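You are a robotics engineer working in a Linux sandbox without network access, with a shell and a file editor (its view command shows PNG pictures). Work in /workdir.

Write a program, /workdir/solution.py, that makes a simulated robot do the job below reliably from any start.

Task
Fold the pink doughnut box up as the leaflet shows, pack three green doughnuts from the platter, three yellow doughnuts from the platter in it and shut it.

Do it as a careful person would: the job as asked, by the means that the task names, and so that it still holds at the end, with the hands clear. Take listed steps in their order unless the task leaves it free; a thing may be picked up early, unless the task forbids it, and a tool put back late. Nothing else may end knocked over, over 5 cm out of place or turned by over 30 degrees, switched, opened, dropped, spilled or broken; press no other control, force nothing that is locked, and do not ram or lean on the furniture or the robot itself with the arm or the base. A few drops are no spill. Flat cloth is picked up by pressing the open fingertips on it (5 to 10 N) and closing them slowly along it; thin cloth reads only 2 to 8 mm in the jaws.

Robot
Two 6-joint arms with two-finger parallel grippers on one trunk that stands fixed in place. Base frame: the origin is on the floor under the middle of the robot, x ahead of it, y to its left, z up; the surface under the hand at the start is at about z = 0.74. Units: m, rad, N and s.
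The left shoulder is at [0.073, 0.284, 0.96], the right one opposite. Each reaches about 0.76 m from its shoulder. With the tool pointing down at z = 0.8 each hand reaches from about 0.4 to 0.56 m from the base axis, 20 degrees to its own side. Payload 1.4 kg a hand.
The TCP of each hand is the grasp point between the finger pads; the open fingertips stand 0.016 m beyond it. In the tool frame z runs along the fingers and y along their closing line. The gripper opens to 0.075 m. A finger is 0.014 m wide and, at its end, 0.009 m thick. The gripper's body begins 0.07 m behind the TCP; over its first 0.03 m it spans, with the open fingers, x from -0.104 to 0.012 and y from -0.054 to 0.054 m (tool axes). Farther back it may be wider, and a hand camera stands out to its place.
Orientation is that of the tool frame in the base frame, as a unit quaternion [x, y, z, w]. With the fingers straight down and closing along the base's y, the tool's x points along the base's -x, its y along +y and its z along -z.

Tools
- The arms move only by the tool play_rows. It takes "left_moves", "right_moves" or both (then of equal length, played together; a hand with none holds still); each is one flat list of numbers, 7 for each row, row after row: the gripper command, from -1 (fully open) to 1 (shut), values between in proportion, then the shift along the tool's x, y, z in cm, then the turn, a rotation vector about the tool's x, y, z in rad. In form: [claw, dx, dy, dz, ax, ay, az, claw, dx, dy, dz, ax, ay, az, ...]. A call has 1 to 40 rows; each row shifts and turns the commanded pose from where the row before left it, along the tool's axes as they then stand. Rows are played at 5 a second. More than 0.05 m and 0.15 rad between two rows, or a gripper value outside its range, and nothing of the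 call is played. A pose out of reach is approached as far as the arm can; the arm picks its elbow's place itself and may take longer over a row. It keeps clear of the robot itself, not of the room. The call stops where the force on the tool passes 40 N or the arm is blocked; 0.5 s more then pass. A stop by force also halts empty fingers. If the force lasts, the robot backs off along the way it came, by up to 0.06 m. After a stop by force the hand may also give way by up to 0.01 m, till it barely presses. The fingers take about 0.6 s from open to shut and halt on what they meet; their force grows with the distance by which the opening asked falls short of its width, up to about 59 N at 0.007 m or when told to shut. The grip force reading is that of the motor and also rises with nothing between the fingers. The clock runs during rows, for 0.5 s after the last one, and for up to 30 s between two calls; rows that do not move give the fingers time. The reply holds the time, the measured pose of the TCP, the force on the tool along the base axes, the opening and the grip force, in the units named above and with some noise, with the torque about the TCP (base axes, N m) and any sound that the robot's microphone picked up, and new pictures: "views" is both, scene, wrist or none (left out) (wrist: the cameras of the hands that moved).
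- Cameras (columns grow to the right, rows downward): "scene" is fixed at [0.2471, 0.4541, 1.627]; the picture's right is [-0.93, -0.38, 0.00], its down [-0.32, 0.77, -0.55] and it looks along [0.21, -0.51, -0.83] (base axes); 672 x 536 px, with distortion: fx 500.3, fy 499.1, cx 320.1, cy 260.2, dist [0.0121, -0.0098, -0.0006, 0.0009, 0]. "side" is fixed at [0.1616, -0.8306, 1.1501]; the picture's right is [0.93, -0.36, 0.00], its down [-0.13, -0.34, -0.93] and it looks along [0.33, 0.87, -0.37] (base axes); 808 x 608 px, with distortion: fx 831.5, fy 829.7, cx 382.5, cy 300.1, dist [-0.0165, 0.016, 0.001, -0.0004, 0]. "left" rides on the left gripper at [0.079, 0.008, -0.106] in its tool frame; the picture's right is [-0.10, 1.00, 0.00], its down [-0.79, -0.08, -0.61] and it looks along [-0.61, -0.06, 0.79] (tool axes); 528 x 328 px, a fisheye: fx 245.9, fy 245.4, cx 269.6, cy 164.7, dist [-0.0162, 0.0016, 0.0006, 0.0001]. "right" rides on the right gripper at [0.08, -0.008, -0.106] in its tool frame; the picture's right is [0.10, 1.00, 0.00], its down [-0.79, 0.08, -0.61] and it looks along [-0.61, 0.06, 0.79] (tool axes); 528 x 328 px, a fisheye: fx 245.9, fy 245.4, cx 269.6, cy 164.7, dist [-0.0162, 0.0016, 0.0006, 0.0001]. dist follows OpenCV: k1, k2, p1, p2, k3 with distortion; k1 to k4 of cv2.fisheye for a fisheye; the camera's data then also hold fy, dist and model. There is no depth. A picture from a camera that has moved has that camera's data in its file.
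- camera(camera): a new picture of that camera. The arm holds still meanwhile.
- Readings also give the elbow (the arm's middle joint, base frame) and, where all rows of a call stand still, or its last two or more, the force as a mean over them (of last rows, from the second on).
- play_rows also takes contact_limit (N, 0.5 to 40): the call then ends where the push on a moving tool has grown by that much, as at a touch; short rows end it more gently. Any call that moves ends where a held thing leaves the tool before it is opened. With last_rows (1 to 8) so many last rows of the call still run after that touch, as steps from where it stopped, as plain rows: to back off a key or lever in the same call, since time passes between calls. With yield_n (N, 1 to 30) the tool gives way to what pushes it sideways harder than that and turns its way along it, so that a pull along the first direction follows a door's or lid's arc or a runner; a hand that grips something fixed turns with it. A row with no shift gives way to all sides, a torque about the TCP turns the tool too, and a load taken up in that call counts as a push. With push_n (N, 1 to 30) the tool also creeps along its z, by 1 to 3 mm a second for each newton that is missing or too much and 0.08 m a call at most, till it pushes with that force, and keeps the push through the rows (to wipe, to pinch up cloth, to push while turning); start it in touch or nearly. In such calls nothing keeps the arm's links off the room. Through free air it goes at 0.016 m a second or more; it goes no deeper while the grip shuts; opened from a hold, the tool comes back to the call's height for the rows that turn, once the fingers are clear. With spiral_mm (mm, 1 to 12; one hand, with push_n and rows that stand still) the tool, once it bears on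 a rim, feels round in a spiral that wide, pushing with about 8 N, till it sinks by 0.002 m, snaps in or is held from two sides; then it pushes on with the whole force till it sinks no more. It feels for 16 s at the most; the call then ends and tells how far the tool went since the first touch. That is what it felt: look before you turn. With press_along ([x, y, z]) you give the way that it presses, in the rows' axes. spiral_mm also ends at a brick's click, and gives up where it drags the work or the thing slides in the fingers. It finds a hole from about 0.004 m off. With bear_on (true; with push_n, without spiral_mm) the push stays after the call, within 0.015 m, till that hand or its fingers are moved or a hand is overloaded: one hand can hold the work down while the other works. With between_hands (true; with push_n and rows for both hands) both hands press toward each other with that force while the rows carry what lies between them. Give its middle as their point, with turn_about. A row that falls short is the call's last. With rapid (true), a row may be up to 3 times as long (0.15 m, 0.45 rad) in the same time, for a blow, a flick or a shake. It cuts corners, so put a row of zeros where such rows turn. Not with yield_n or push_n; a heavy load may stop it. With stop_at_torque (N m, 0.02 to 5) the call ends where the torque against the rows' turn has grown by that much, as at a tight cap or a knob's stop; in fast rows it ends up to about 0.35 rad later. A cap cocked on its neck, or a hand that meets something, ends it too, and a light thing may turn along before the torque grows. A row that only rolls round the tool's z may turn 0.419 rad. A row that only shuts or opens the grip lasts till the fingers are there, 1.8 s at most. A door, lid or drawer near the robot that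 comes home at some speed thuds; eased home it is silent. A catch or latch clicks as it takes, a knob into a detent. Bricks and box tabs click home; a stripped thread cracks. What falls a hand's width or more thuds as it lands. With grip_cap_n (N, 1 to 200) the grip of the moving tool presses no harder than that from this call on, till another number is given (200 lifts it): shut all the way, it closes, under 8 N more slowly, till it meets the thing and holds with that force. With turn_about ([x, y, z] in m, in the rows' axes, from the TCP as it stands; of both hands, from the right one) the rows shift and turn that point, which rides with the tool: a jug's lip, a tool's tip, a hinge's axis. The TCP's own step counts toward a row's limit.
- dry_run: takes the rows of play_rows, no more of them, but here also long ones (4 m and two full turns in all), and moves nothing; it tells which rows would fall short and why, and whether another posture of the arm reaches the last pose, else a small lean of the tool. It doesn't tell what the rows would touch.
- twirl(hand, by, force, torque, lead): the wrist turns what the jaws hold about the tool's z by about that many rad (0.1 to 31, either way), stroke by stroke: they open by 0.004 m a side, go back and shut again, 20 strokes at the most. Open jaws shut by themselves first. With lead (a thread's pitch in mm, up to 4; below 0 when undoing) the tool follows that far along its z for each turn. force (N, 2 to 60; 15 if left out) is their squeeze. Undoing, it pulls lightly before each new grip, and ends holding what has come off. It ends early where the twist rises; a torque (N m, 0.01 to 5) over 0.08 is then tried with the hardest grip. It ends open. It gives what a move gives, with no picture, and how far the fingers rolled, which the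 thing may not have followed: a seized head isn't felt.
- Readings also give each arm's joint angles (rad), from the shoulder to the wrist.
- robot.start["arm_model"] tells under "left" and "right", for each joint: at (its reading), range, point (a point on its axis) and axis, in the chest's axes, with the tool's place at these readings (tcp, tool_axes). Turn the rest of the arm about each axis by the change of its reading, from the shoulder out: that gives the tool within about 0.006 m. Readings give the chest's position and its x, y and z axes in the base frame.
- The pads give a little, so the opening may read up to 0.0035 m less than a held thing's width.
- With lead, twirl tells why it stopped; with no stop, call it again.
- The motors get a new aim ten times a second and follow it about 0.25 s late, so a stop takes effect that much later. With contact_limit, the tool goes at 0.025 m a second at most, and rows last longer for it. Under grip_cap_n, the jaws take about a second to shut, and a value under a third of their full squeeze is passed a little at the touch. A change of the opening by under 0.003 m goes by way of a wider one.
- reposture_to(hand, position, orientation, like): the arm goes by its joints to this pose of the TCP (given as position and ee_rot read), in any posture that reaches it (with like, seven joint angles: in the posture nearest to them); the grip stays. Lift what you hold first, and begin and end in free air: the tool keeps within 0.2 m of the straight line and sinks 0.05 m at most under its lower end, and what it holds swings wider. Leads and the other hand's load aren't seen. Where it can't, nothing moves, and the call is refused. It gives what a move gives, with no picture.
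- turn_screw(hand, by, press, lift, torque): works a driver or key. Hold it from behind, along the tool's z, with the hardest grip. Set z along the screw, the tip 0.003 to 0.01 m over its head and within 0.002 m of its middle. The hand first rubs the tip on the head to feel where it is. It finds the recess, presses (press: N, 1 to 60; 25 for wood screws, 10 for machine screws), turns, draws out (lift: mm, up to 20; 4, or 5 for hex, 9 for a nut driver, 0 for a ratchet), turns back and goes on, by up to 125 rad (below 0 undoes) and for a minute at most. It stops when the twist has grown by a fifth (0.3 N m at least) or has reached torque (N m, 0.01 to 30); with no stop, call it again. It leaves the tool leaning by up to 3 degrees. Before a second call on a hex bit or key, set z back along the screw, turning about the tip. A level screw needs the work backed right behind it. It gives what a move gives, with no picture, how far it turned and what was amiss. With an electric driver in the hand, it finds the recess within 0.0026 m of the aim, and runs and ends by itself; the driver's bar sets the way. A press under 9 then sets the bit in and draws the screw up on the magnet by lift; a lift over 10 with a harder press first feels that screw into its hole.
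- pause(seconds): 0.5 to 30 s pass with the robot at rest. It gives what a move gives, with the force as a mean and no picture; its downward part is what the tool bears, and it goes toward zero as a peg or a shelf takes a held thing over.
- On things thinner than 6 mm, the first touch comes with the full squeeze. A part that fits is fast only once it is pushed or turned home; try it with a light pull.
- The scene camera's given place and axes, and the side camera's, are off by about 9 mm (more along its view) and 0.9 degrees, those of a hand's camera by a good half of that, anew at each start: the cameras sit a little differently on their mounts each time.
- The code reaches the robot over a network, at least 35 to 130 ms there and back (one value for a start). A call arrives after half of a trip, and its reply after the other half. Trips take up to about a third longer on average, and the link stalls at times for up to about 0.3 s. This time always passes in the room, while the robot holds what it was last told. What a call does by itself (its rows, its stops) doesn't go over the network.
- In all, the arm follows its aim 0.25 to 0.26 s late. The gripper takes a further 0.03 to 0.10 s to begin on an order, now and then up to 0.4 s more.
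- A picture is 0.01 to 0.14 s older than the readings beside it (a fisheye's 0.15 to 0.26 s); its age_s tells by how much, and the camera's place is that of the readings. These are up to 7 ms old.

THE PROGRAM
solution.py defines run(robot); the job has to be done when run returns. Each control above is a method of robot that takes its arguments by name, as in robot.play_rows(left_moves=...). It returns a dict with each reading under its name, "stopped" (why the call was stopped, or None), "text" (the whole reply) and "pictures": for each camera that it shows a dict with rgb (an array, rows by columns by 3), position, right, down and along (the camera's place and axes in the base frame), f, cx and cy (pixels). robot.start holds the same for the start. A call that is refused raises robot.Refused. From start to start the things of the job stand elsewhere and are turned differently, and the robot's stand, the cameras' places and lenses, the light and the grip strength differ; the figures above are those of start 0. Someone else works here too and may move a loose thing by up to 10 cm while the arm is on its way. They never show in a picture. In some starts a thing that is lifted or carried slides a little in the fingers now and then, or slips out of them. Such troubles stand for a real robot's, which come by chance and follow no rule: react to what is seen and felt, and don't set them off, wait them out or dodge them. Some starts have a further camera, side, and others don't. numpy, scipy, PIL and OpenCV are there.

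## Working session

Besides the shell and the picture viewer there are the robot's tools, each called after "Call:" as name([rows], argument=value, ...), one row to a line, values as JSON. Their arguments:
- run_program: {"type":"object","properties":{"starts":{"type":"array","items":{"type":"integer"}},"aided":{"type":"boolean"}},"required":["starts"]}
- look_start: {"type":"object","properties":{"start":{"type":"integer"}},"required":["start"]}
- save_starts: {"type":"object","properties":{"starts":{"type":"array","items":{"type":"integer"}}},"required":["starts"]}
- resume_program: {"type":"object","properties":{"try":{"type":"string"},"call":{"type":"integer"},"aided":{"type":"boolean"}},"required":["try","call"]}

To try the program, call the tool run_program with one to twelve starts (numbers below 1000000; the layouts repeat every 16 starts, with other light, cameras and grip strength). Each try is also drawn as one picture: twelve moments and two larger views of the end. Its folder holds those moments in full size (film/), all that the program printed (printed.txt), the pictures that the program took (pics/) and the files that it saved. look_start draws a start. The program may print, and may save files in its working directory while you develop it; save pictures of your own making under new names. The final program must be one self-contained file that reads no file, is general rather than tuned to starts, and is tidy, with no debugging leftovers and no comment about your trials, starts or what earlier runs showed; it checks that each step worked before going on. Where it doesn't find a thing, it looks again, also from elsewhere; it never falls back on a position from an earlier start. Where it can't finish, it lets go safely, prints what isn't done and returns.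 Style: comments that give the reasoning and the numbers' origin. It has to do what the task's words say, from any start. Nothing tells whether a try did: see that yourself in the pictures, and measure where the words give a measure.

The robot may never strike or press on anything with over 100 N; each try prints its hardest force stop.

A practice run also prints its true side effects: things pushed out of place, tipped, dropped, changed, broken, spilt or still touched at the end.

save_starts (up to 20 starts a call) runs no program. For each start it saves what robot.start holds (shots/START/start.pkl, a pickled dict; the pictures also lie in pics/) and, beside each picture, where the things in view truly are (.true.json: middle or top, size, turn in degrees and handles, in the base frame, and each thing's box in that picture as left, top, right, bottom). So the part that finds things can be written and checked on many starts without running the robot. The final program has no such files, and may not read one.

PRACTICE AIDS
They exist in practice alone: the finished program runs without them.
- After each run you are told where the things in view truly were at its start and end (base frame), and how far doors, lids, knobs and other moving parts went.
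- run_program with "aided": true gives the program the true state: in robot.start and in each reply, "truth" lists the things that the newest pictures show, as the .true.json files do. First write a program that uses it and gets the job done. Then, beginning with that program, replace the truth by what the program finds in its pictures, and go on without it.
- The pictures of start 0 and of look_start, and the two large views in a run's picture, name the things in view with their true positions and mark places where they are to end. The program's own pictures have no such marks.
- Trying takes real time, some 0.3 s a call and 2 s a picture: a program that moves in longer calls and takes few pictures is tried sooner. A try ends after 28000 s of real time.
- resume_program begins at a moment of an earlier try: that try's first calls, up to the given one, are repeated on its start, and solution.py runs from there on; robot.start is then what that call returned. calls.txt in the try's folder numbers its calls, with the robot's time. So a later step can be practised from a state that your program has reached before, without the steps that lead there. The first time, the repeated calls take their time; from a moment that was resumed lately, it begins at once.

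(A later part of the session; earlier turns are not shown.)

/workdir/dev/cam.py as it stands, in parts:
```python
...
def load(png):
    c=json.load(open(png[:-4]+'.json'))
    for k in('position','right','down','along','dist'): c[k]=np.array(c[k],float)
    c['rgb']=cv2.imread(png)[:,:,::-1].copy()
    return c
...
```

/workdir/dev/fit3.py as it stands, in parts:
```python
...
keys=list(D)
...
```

View /workdir/view/a.png

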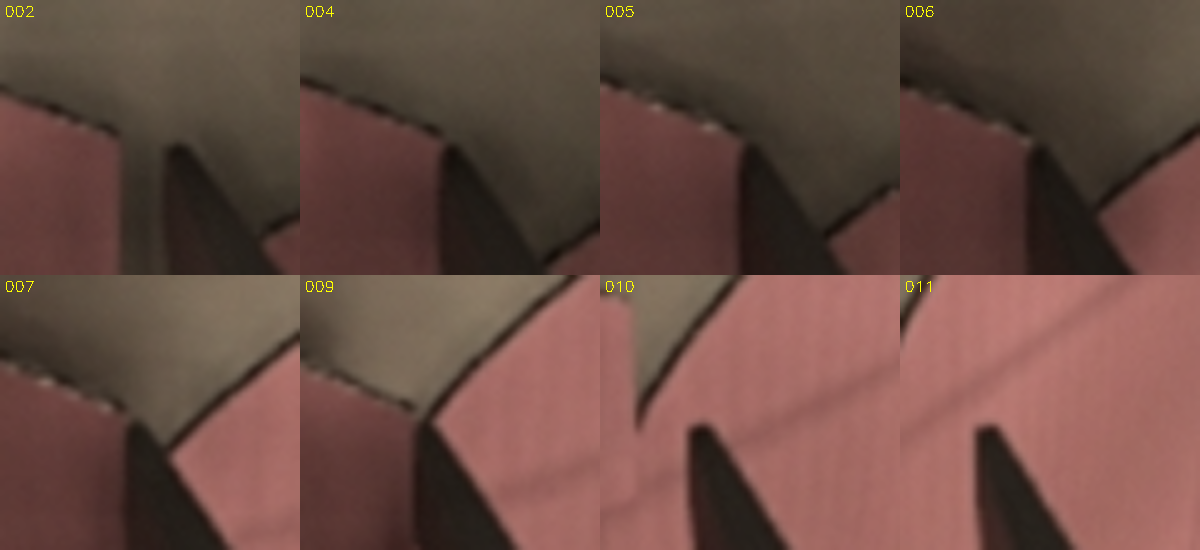

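```bash
cd /workdir/dev; cat fit0.py; echo ------; cat fit3.py; echo -----; cat fing.py | head -60; cat mont.py; cat ../runs/031_start3/pics/000_left.json; python3 -c "
import pickle;s=pickle.load(open('/workdir/shots/3/start.pkl','rb'));print(s.keys());print(s['text'][:1500])"
```

```text
from cam import *
from lib import *
from scipy.ndimage import map_coordinates
# half outline (x>=0) from front to lid
H=np.array([(0.1045,-0.184),(0.1045,-0.133),(0.108,-0.131),(0.110,-0.137),(0.146,-0.137),(0.157,-0.118),(0.158,-0.079),(0.158,0.079),(0.157,0.118),(0.146,0.136),(0.110,0.136),(0.106,0.134),(0.1155,0.141),(0.1265,0.152),(0.136,0.166),(0.1445,0.183),(0.1445,0.262),(0.105,0.278),(0.104,0.284),(0.099,0.285),(0.088,0.324)])
def outline(H): return np.r_[H,H[::-1]*[-1,1]]
def pink(rgb):
    a=cv2.GaussianBlur(rgb.astype(np.float32),(0,0),0.7)
    return (a[...,0]-a[...,1])/(a[...,0]+a[...,1]+30), a.mean(2)
def samples(H,step=0.006):
    O=outline(H);S=[]
    for i in range(len(O)):
        a,b=O[i],O[(i+1)%len(O)];L=np.linalg.norm(b-a)
        if L<0.012: continue
        n=max(1,int((L-0.006)/step))
        for t in (0.003+(np.arange(n)+.5)/n*(L-0.006))/L: S.append((i,t))
    return np.array(S)
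def pts(H,S):
    O=outline(H);i=S[:,0].astype(int);a=O[i];b=O[(i+1)%len(O)]
    d=(b-a)/np.linalg.norm(b-a,axis=1)[:,None]
    z=np.zeros((len(S),1))
    return np.c_[a+(b-a)*S[:,1:],z+0.001],np.c_[d[:,1],-d[:,0],z]
def campose(c): return pose(c['position'],np.c_[c['right'],c['down'],c['along']])
def proj(c,T,P):
    return project({**c,'position':T[:3,3],'right':T[:3,0],'down':T[:3,1],'along':T[:3,2]},P)
def dT(x): return pose(x[:3],rv(x[3:]))
def search(c,T,P,N,rad):
    if 'pk' not in c: c['pk'],c['lum']=pink(c['rgb'])
    u=proj(c,T,P);t=proj(c,T,P+0.001*np.cross([0,0,1],N))-u;n=np.c_[t[:,1],-t[:,0]];n/=np.linalg.norm(n,axis=1)[:,None]
    n*=np.sign(((proj(c,T,P+0.001*N)-u)*n).sum(1))[:,None]
    s=np.arange(-rad-3,rad+3.01,0.5)
    g=u[:,None]+n[:,None]*s[None,:,None]
    v=map_coordinates(c['pk'],[g[...,1],g[...,0]],order=1,cval=np.nan);l=map_coordinates(c['lum'],[g[...,1],g[...,0]],order=1,cval=0)
    d=np.nan_to_num(v[:,:-6]-v[:,6:]);d[np.minimum(l[:,:-6],l[:,6:])<60]=0
    k=np.clip(d.argmax(1),1,d.shape[1]-2);r=np.arange(len(k))
    a,b,e=d[r,k-1],d[r,k],d[r,k+1];off=np.clip(0.5*(a-e)/np.minimum(a-2*b+e,-1e-6),-1,1)
    ok=(b>0.04)&(l[r,np.minimum(k+9,len(s)-1)]>60)
    return u+n*(s[k+3]+0.5*off)[:,None],n,ok
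def fit(c,T,H,rads=(30,30,20,12,8,5,3,3)):
    S=samples(H);P,N=pts(H,S)
    for rad in rads:
        m,n,ok=search(c,T,P,N,rad)
        for it in range(4):
            f=lambda x:((proj(c,T@dT(x),P[ok])-m[ok])*n[ok]).sum(1)
            r=f(np.zeros(6));Jm=np.array([(f(1e-5*e)-r)/1e-5 for e in np.eye(6)]).T
            w=1/(1+(r/(0.15*rad))**2)
            T=T@dT(-np.linalg.solve(Jm.T@(Jm*w[:,None])+np.diag([1e4]*3+[1e3]*3)*rad/3,Jm.T@(w*r)))
    return T,S[ok],m[ok],n[ok],r
if __name__=='__main__':
    import glob
    from scipy.optimize import least_squares
    V=[]
    for i in (0,1,2,6,8,9,11,12,14,15):
        c=load(f'../shots/{i}/pics/000_scene.png');b=json.load(open(f'../shots/{i}/pics/000_scene.true.json'))['things'][0]
        B=pose(np.array(b['centre'])+[0,0,0.0005],rv([0,0,np.radians(b['yaw'])]));T0=inv(B)@campose(c)
        V.append([c,T0,T0,1])
    B=pose([0.498,0.0262,0.7415],rv([0,0,np.radians(-0.7)]))
    for f in sorted(glob.glob('../runs/003_start0/pics/*left.png')):
        c=load(f);T0=inv(B)@campose(c);V.append([c,T0,T0,0])
    for rep in range(3):
        F=[fit(v[0],v[2],H,*([(3,3)] if rep else [])) for v in V]
        nH=H.size
        def res(x):
            h=H+x[:nH].reshape(-1,2);o=[x[:nH]/0.003]
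            for k,(v,f) in enumerate(zip(V,F)):
                T=f[0]@dT(x[nH+6*k:nH+6*k+6]);P,_=pts(h,f[1])
                o.append(((proj(v[0],T,P)-f[2])*f[3]).sum(1)/0.5)
                if v[3]:
                    D=inv(v[1])@T;o.append(D[:3,3]/0.007*0.3)
            return np.concatenate(o)
        x=least_squares(res,np.zeros(nH+6*len(V)),loss='soft_l1',x_scale=1e-3,max_nfev=6).x
        H=H+x[:nH].reshape(-1,2)
        for k,v in enumerate(V): v[2]=F[k][0]@dT(x[nH+6*k:nH+6*k+6])
    print(H.round(4).tolist())
    for v,f in zip(V,F):
        print(v[3],len(f[4]),'%.2f'%np.median(abs(f[4])),((v[2][:3,3]-v[1][:3,3])*1e3).round(1),np.degrees(logR(v[2][:3,:3]@v[1][:3,:3].T)).round(2))
    res=0.0004;xs=np.arange(0.18,-0.18,-res);ys=np.arange(0.34,-0.2,-res);X,Y=np.meshgrid(xs,ys,indexing='ij')
    acc=0
    for v in [V[k] for k in(0,1,5,7)]:
        uv=proj(v[0],v[2],np.stack([X,Y,X*0+0.001],-1)).astype(np.float32)
        acc=acc+cv2.remap(v[0]['rgb'],uv[...,0],uv[...,1],cv2.INTER_CUBIC)/4
    g=acc.mean(2)
    from scipy.signal import find_peaks
    for nm,prof,ax in(('y base',g[abs(xs)<0.09].mean(0),ys),('y side',g[abs(abs(xs)-0.125)<0.01].mean(0),ys),('x base',g[:,abs(ys)<0.06].mean(1),xs),('x lid',g[:,abs(ys-.21)<0.04].mean(1),xs),('x slot',g[:,abs(ys+.0755)<0.001].mean(1),xs)):
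        print(nm,ax[find_peaks(-prof,prominence=4)[0]])
    im=np.clip(acc[:,:,::-1]*2-200,0,255).astype(np.uint8).copy()
    for p in outline(H): cv2.circle(im,(int((0.34-p[1])/res),int((0.18-p[0])/res)),2,(255,0,0),-1)
    cv2.imwrite('../view/a.png',im)
------
from fit2 import *
from fing import apex,rays
keys=list(D)
obs={}
for key in keys:
    K,B,V=D[key];o=[]
    for v in V:
        if v['w']<0.03: continue
        for sy in(-1,1):
            u=proj(v['c'],v['X'],np.array([[0.007,sy*(v['w']/2+0.002),0.014]]))[0];a=apex(v['c'],u)
            if a is not None and np.linalg.norm(a-u)<16: o.append((sy,round(v['w'],3),*a))
    o=np.array(o);obs[key]=[]
    for sy in(-1,1):
        for lo,hi in((0.03,0.04),(0.07,0.08)):
            k=(o[:,0]==sy)&(o[:,1]>lo)&(o[:,1]<hi)
            if k.any(): obs[key].append((sy,np.median(o[k,1]),np.median(o[k,2:],0)))
    pass
G={k:[grav(D[k][0],v['q']) for v in D[k][2]] for k in keys}
def res(x,pr=True):
    tip=x[:3];out=[]
    for n,key in enumerate(keys):
        K,B,V=D[key];p=x[3+24*n:27+24*n].reshape(4,6);X0=np.mean([v['X'] for v in V],0);X0[:3,:3]=Rot.from_matrix(X0[:3,:3]).as_matrix();X=X0@dT(p[1])
        for v,g in zip(V,G[key]):
            T=B@dT(p[2])@inv(B)@K.fk(v['q']+p[0]+p[3]*g/10)@X;Tm=v['T'];t=inv(X0)[:3,3]
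            out.append(np.r_[(T[:3,3]+T[:3,:3]@t-Tm[:3,3]-Tm[:3,:3]@t)*1e3,np.degrees(logR(T[:3,:3]@Tm[:3,:3].T))*3])
        for sy,w,a in obs[key]: out.append((proj(V[0]['c'],X,np.array([[tip[0],sy*(w/2+tip[1]),tip[2]]]))[0]-a)/0.3)
        out.append((p/np.array([[.05]*6,[.004]*3+[.007]*3,[.0004,.0004,.0003,1e-4,1e-4,.005],[.01,.02,.02,.1,.1,.1]])).ravel())
    return np.concatenate(out)
x=np.r_[0.007,0.002,0.014,np.zeros(24*4)]
for it in range(5):
    r=res(x);Jm=np.array([(res(x+1e-6*e)-r)/1e-6 for e in np.eye(len(x))]).T
    w=1/(1+(r/(30 if it<2 else 2))**2);x=x-np.linalg.solve(Jm.T@(Jm*w[:,None]),Jm.T@(w*r))
print(np.sqrt((res(x)**2).mean()))
print(x[:3]);C={}
for n,key in enumerate(keys):
    p=x[3+24*n:27+24*n].reshape(4,6);print(key);print(p.round(3));C[key]=p
pickle.dump(C,open('calp.pkl','wb'))
-----
from fit0 import *
from mont import mont
def rays(c,uv):
    uv=np.asarray(uv,float).reshape(-1,1,2);K=np.array([[c['f'],0,c['cx']],[0,c['fy'],c['cy']],[0,0,1]])
    p=(cv2.fisheye.undistortPoints(uv,K,np.array(c['dist'],float)) if c['model']=='fisheye' else cv2.undistortPoints(uv,K,np.array(c['dist'],float))).reshape(-1,2)
    d=np.c_[p,np.ones(len(p))];return d/np.linalg.norm(d,axis=1)[:,None]
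def apex(c,u):
    g=c['rgb'].astype(np.float32).mean(2);s=4;R=18
    x0,y0=int(u[0])-R,int(u[1])-R
    w=cv2.resize(g[y0:y0+2*R+12,x0:x0+2*R],None,fx=s,fy=s,interpolation=cv2.INTER_CUBIC)
    lo,hi=np.percentile(w,3),np.percentile(w,60)
    m=(w<(lo+hi)/2).astype(np.uint8);n,L,st,_=cv2.connectedComponentsWithStats(m)
    k=1+st[1:,4].argmax();yy,xx=np.nonzero(L==k);t=yy.min()
    if t<3 or hi-lo<40: return None
    return np.array([x0+(xx[yy<t+4].mean()+.5)/s-.5,y0+t/s-.5])
if __name__=='__main__':
  out=[]
  for s in range(16):
    st=pickle.load(open(f'../shots/{s}/start.pkl','rb'))
    for h in('left','right'):
        c=st['pictures'][h];K=Kin(st['arm_model'][h]);X=inv(K.T0)@campose(c)
        tp=np.array([[0.006,-0.0385,0.016],[0.006,0.0385,0.016]]);U=proj(c,X,tp)
        a=[apex(c,u) for u in U]
        if a[0] is None or a[1] is None: continue
        d=rays(c,a)@X[:3,:3].T
        t=np.linalg.lstsq(np.c_[-d[0],d[1]],[0,0.077,0],rcond=None)[0]
        m=X[:3,3]+(t[0]*d[0]+t[1]*d[1])/2;out.append(m)
        if s<3: print(s,h,X[:3,3],c['f'],m)
  out=np.array(out);print(len(out),np.median(out,0),out.mean(0),out.std(0))
  ims=[];res=0.00025
  for s,h,cam,sy in((0,'right','side',-1),(14,'right','side',-1),(7,'right','side',-1)):
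    st=pickle.load(open(f'../shots/{s}/start.pkl','rb'));c=st['pictures'][cam];T=inv(meas(st,h))@campose(c)
    X,Z=np.meshgrid(np.arange(0.04,-0.13,-res),np.arange(-0.13,0.04,res))
    uv=proj(c,T,np.stack([X,X*0+sy*0.04,Z],-1)).astype(np.float32)
    im=cv2.remap(c['rgb'],uv[...,0],uv[...,1],cv2.INTER_CUBIC)[:,:,::-1];im=(255*(im/255.)**0.5).astype(np.uint8).copy()
    im[::40,::4]=(0,0,255);im[::4,::40]=(0,0,255);cv2.circle(im,(160,520),3,(0,255,0),-1)
    ims.append(im)
  mont(ims,'../view/a.png',3)
import sys,cv2,numpy as np
def mont(files,out,cols,scale=1.0,labels=None):
    ims=[]
    for i,f in enumerate(files):
        im=cv2.imread(f) if isinstance(f,str) else f
        if im is None: im=np.zeros((100,100,3),np.uint8)
        if scale!=1: im=cv2.resize(im,None,fx=scale,fy=scale,interpolation=cv2.INTER_AREA if scale<1 else cv2.INTER_CUBIC)
        im=im.copy()
        if labels: cv2.putText(im,str(labels[i]),(4,16),0,0.5,(0,255,255),1)
        ims.append(im)
    h=max(i.shape[0] for i in ims);w=max(i.shape[1] for i in ims)
    rows=(len(ims)+cols-1)//cols
    M=np.zeros((rows*h,cols*w,3),np.uint8)
    for k,im in enumerate(ims):
        M[k//cols*h:k//cols*h+im.shape[0],k%cols*w:k%cols*w+im.shape[1]]=im
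    cv2.imwrite(out,M)
if __name__=='__main__':
    mont(sys.argv[4:],sys.argv[1],int(sys.argv[2]),float(sys.argv[3]),[f.split('/')[-1][:-4] for f in sys.argv[4:]])
{"position": [0.1925, 0.0341, 1.0982], "right": [0.1008, 0.9949, 0.0013], "down": [0.7828, -0.08, 0.6171], "along": [0.6141, -0.0612, -0.7869], "f": 245.9, "cx": 269.6, "cy": 164.7, "fy": 245.4, "dist": [-0.0162, 0.0016, 0.0006, 0.0001], "model": "fisheye", "age_s": 0.187}dict_keys(['stopped', 'text', 'clock', 'left_position', 'left_ee_rot', 'left_contact_force', 'left_ft_torque', 'left_grip_width', 'left_grasp_force', 'left_joint angles', 'left_elbow', 'right_position', 'right_ee_rot', 'right_contact_force', 'right_ft_torque', 'right_grip_width', 'right_grasp_force', 'right_joint angles', 'right_elbow', 'chest position', 'chest axes', 'head pan, tilt', 'pictures', 'arm_model'])
clock: 0.0
left_position: [0.2722, 0.0274, 0.9918]
left_ee_rot: [0.002, 1.0, 0.0, 0.003]
left_contact_force: [0.3, -0.1, -0.1]
left_ft_torque: [0.03, 0.01, -0.02]
left_grip_width: 0.0749
left_grasp_force: 0.0
left_joint angles: [0.819, 0.398, 0.0, 1.299, 1.442, 1.574, 0.815]
left_elbow: [0.1428, 0.211, 1.2033]
right_position: [0.3265, -0.222, 0.9748]
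right_ee_rot: [0.0, 1.0, 0.006, 0.004]
right_contact_force: [0.6, 0.7, 0.5]
right_ft_torque: [-0.01, 0.0, 0.03]
right_grip_width: 0.0751
right_grasp_force: 0.1
right_joint angles: [0.243, 0.175, 0.0, 1.656, 1.302, 1.562, 0.243]
right_elbow: [0.1223, -0.2872, 1.2188]
chest position: [-0.0, 0.0, 0.96]
chest axes: [[1.0, 0.0, 0.0], [0.0, 1.0, 0.0], [0.0, 0.0, 1.0]]
head pan, tilt: [-0.141, 1.136]
```

```bash
cd /workdir/dev; python3 fit3.py 2>&1 | tail -24; cd ..; python3 dev/mont.py view/a.png 4 0.5 $(for i in $(seq 0 15); do echo shots/$i/pics/000_scene.png; done)
```

```text
1.4657450691232286
[0.0059 0.0016 0.0149]
(0, 'left')
[[ 0.023 -0.031  0.022 -0.065  0.047 -0.032]
 [ 0.002 -0.004 -0.007 -0.002  0.003  0.002]
 [-0.009  0.    -0.    -0.    -0.    -0.002]
 [ 0.     0.012 -0.001  0.026  0.105 -0.   ]]
(0, 'right')
[[ 0.005 -0.013  0.003 -0.021 -0.01  -0.059]
 [ 0.001 -0.001 -0.004  0.008  0.006 -0.005]
 [ 0.     0.    -0.    -0.    -0.    -0.015]
 [ 0.     0.012  0.004  0.041  0.037 -0.   ]]
(3, 'left')
[[ 0.003 -0.039  0.023 -0.029  0.007 -0.003]
 [-0.004  0.003  0.006 -0.004  0.001  0.006]
 [-0.     0.    -0.     0.    -0.    -0.003]
 [ 0.     0.03  -0.003  0.092  0.092  0.   ]]
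(3, 'right')
[[-0.051  0.024 -0.003  0.062 -0.029  0.029]
 [ 0.003  0.003 -0.006 -0.002 -0.003 -0.008]
 [ 0.     0.009 -0.    -0.    -0.     0.029]
 [ 0.    -0.003  0.006  0.082  0.066 -0.   ]]
```

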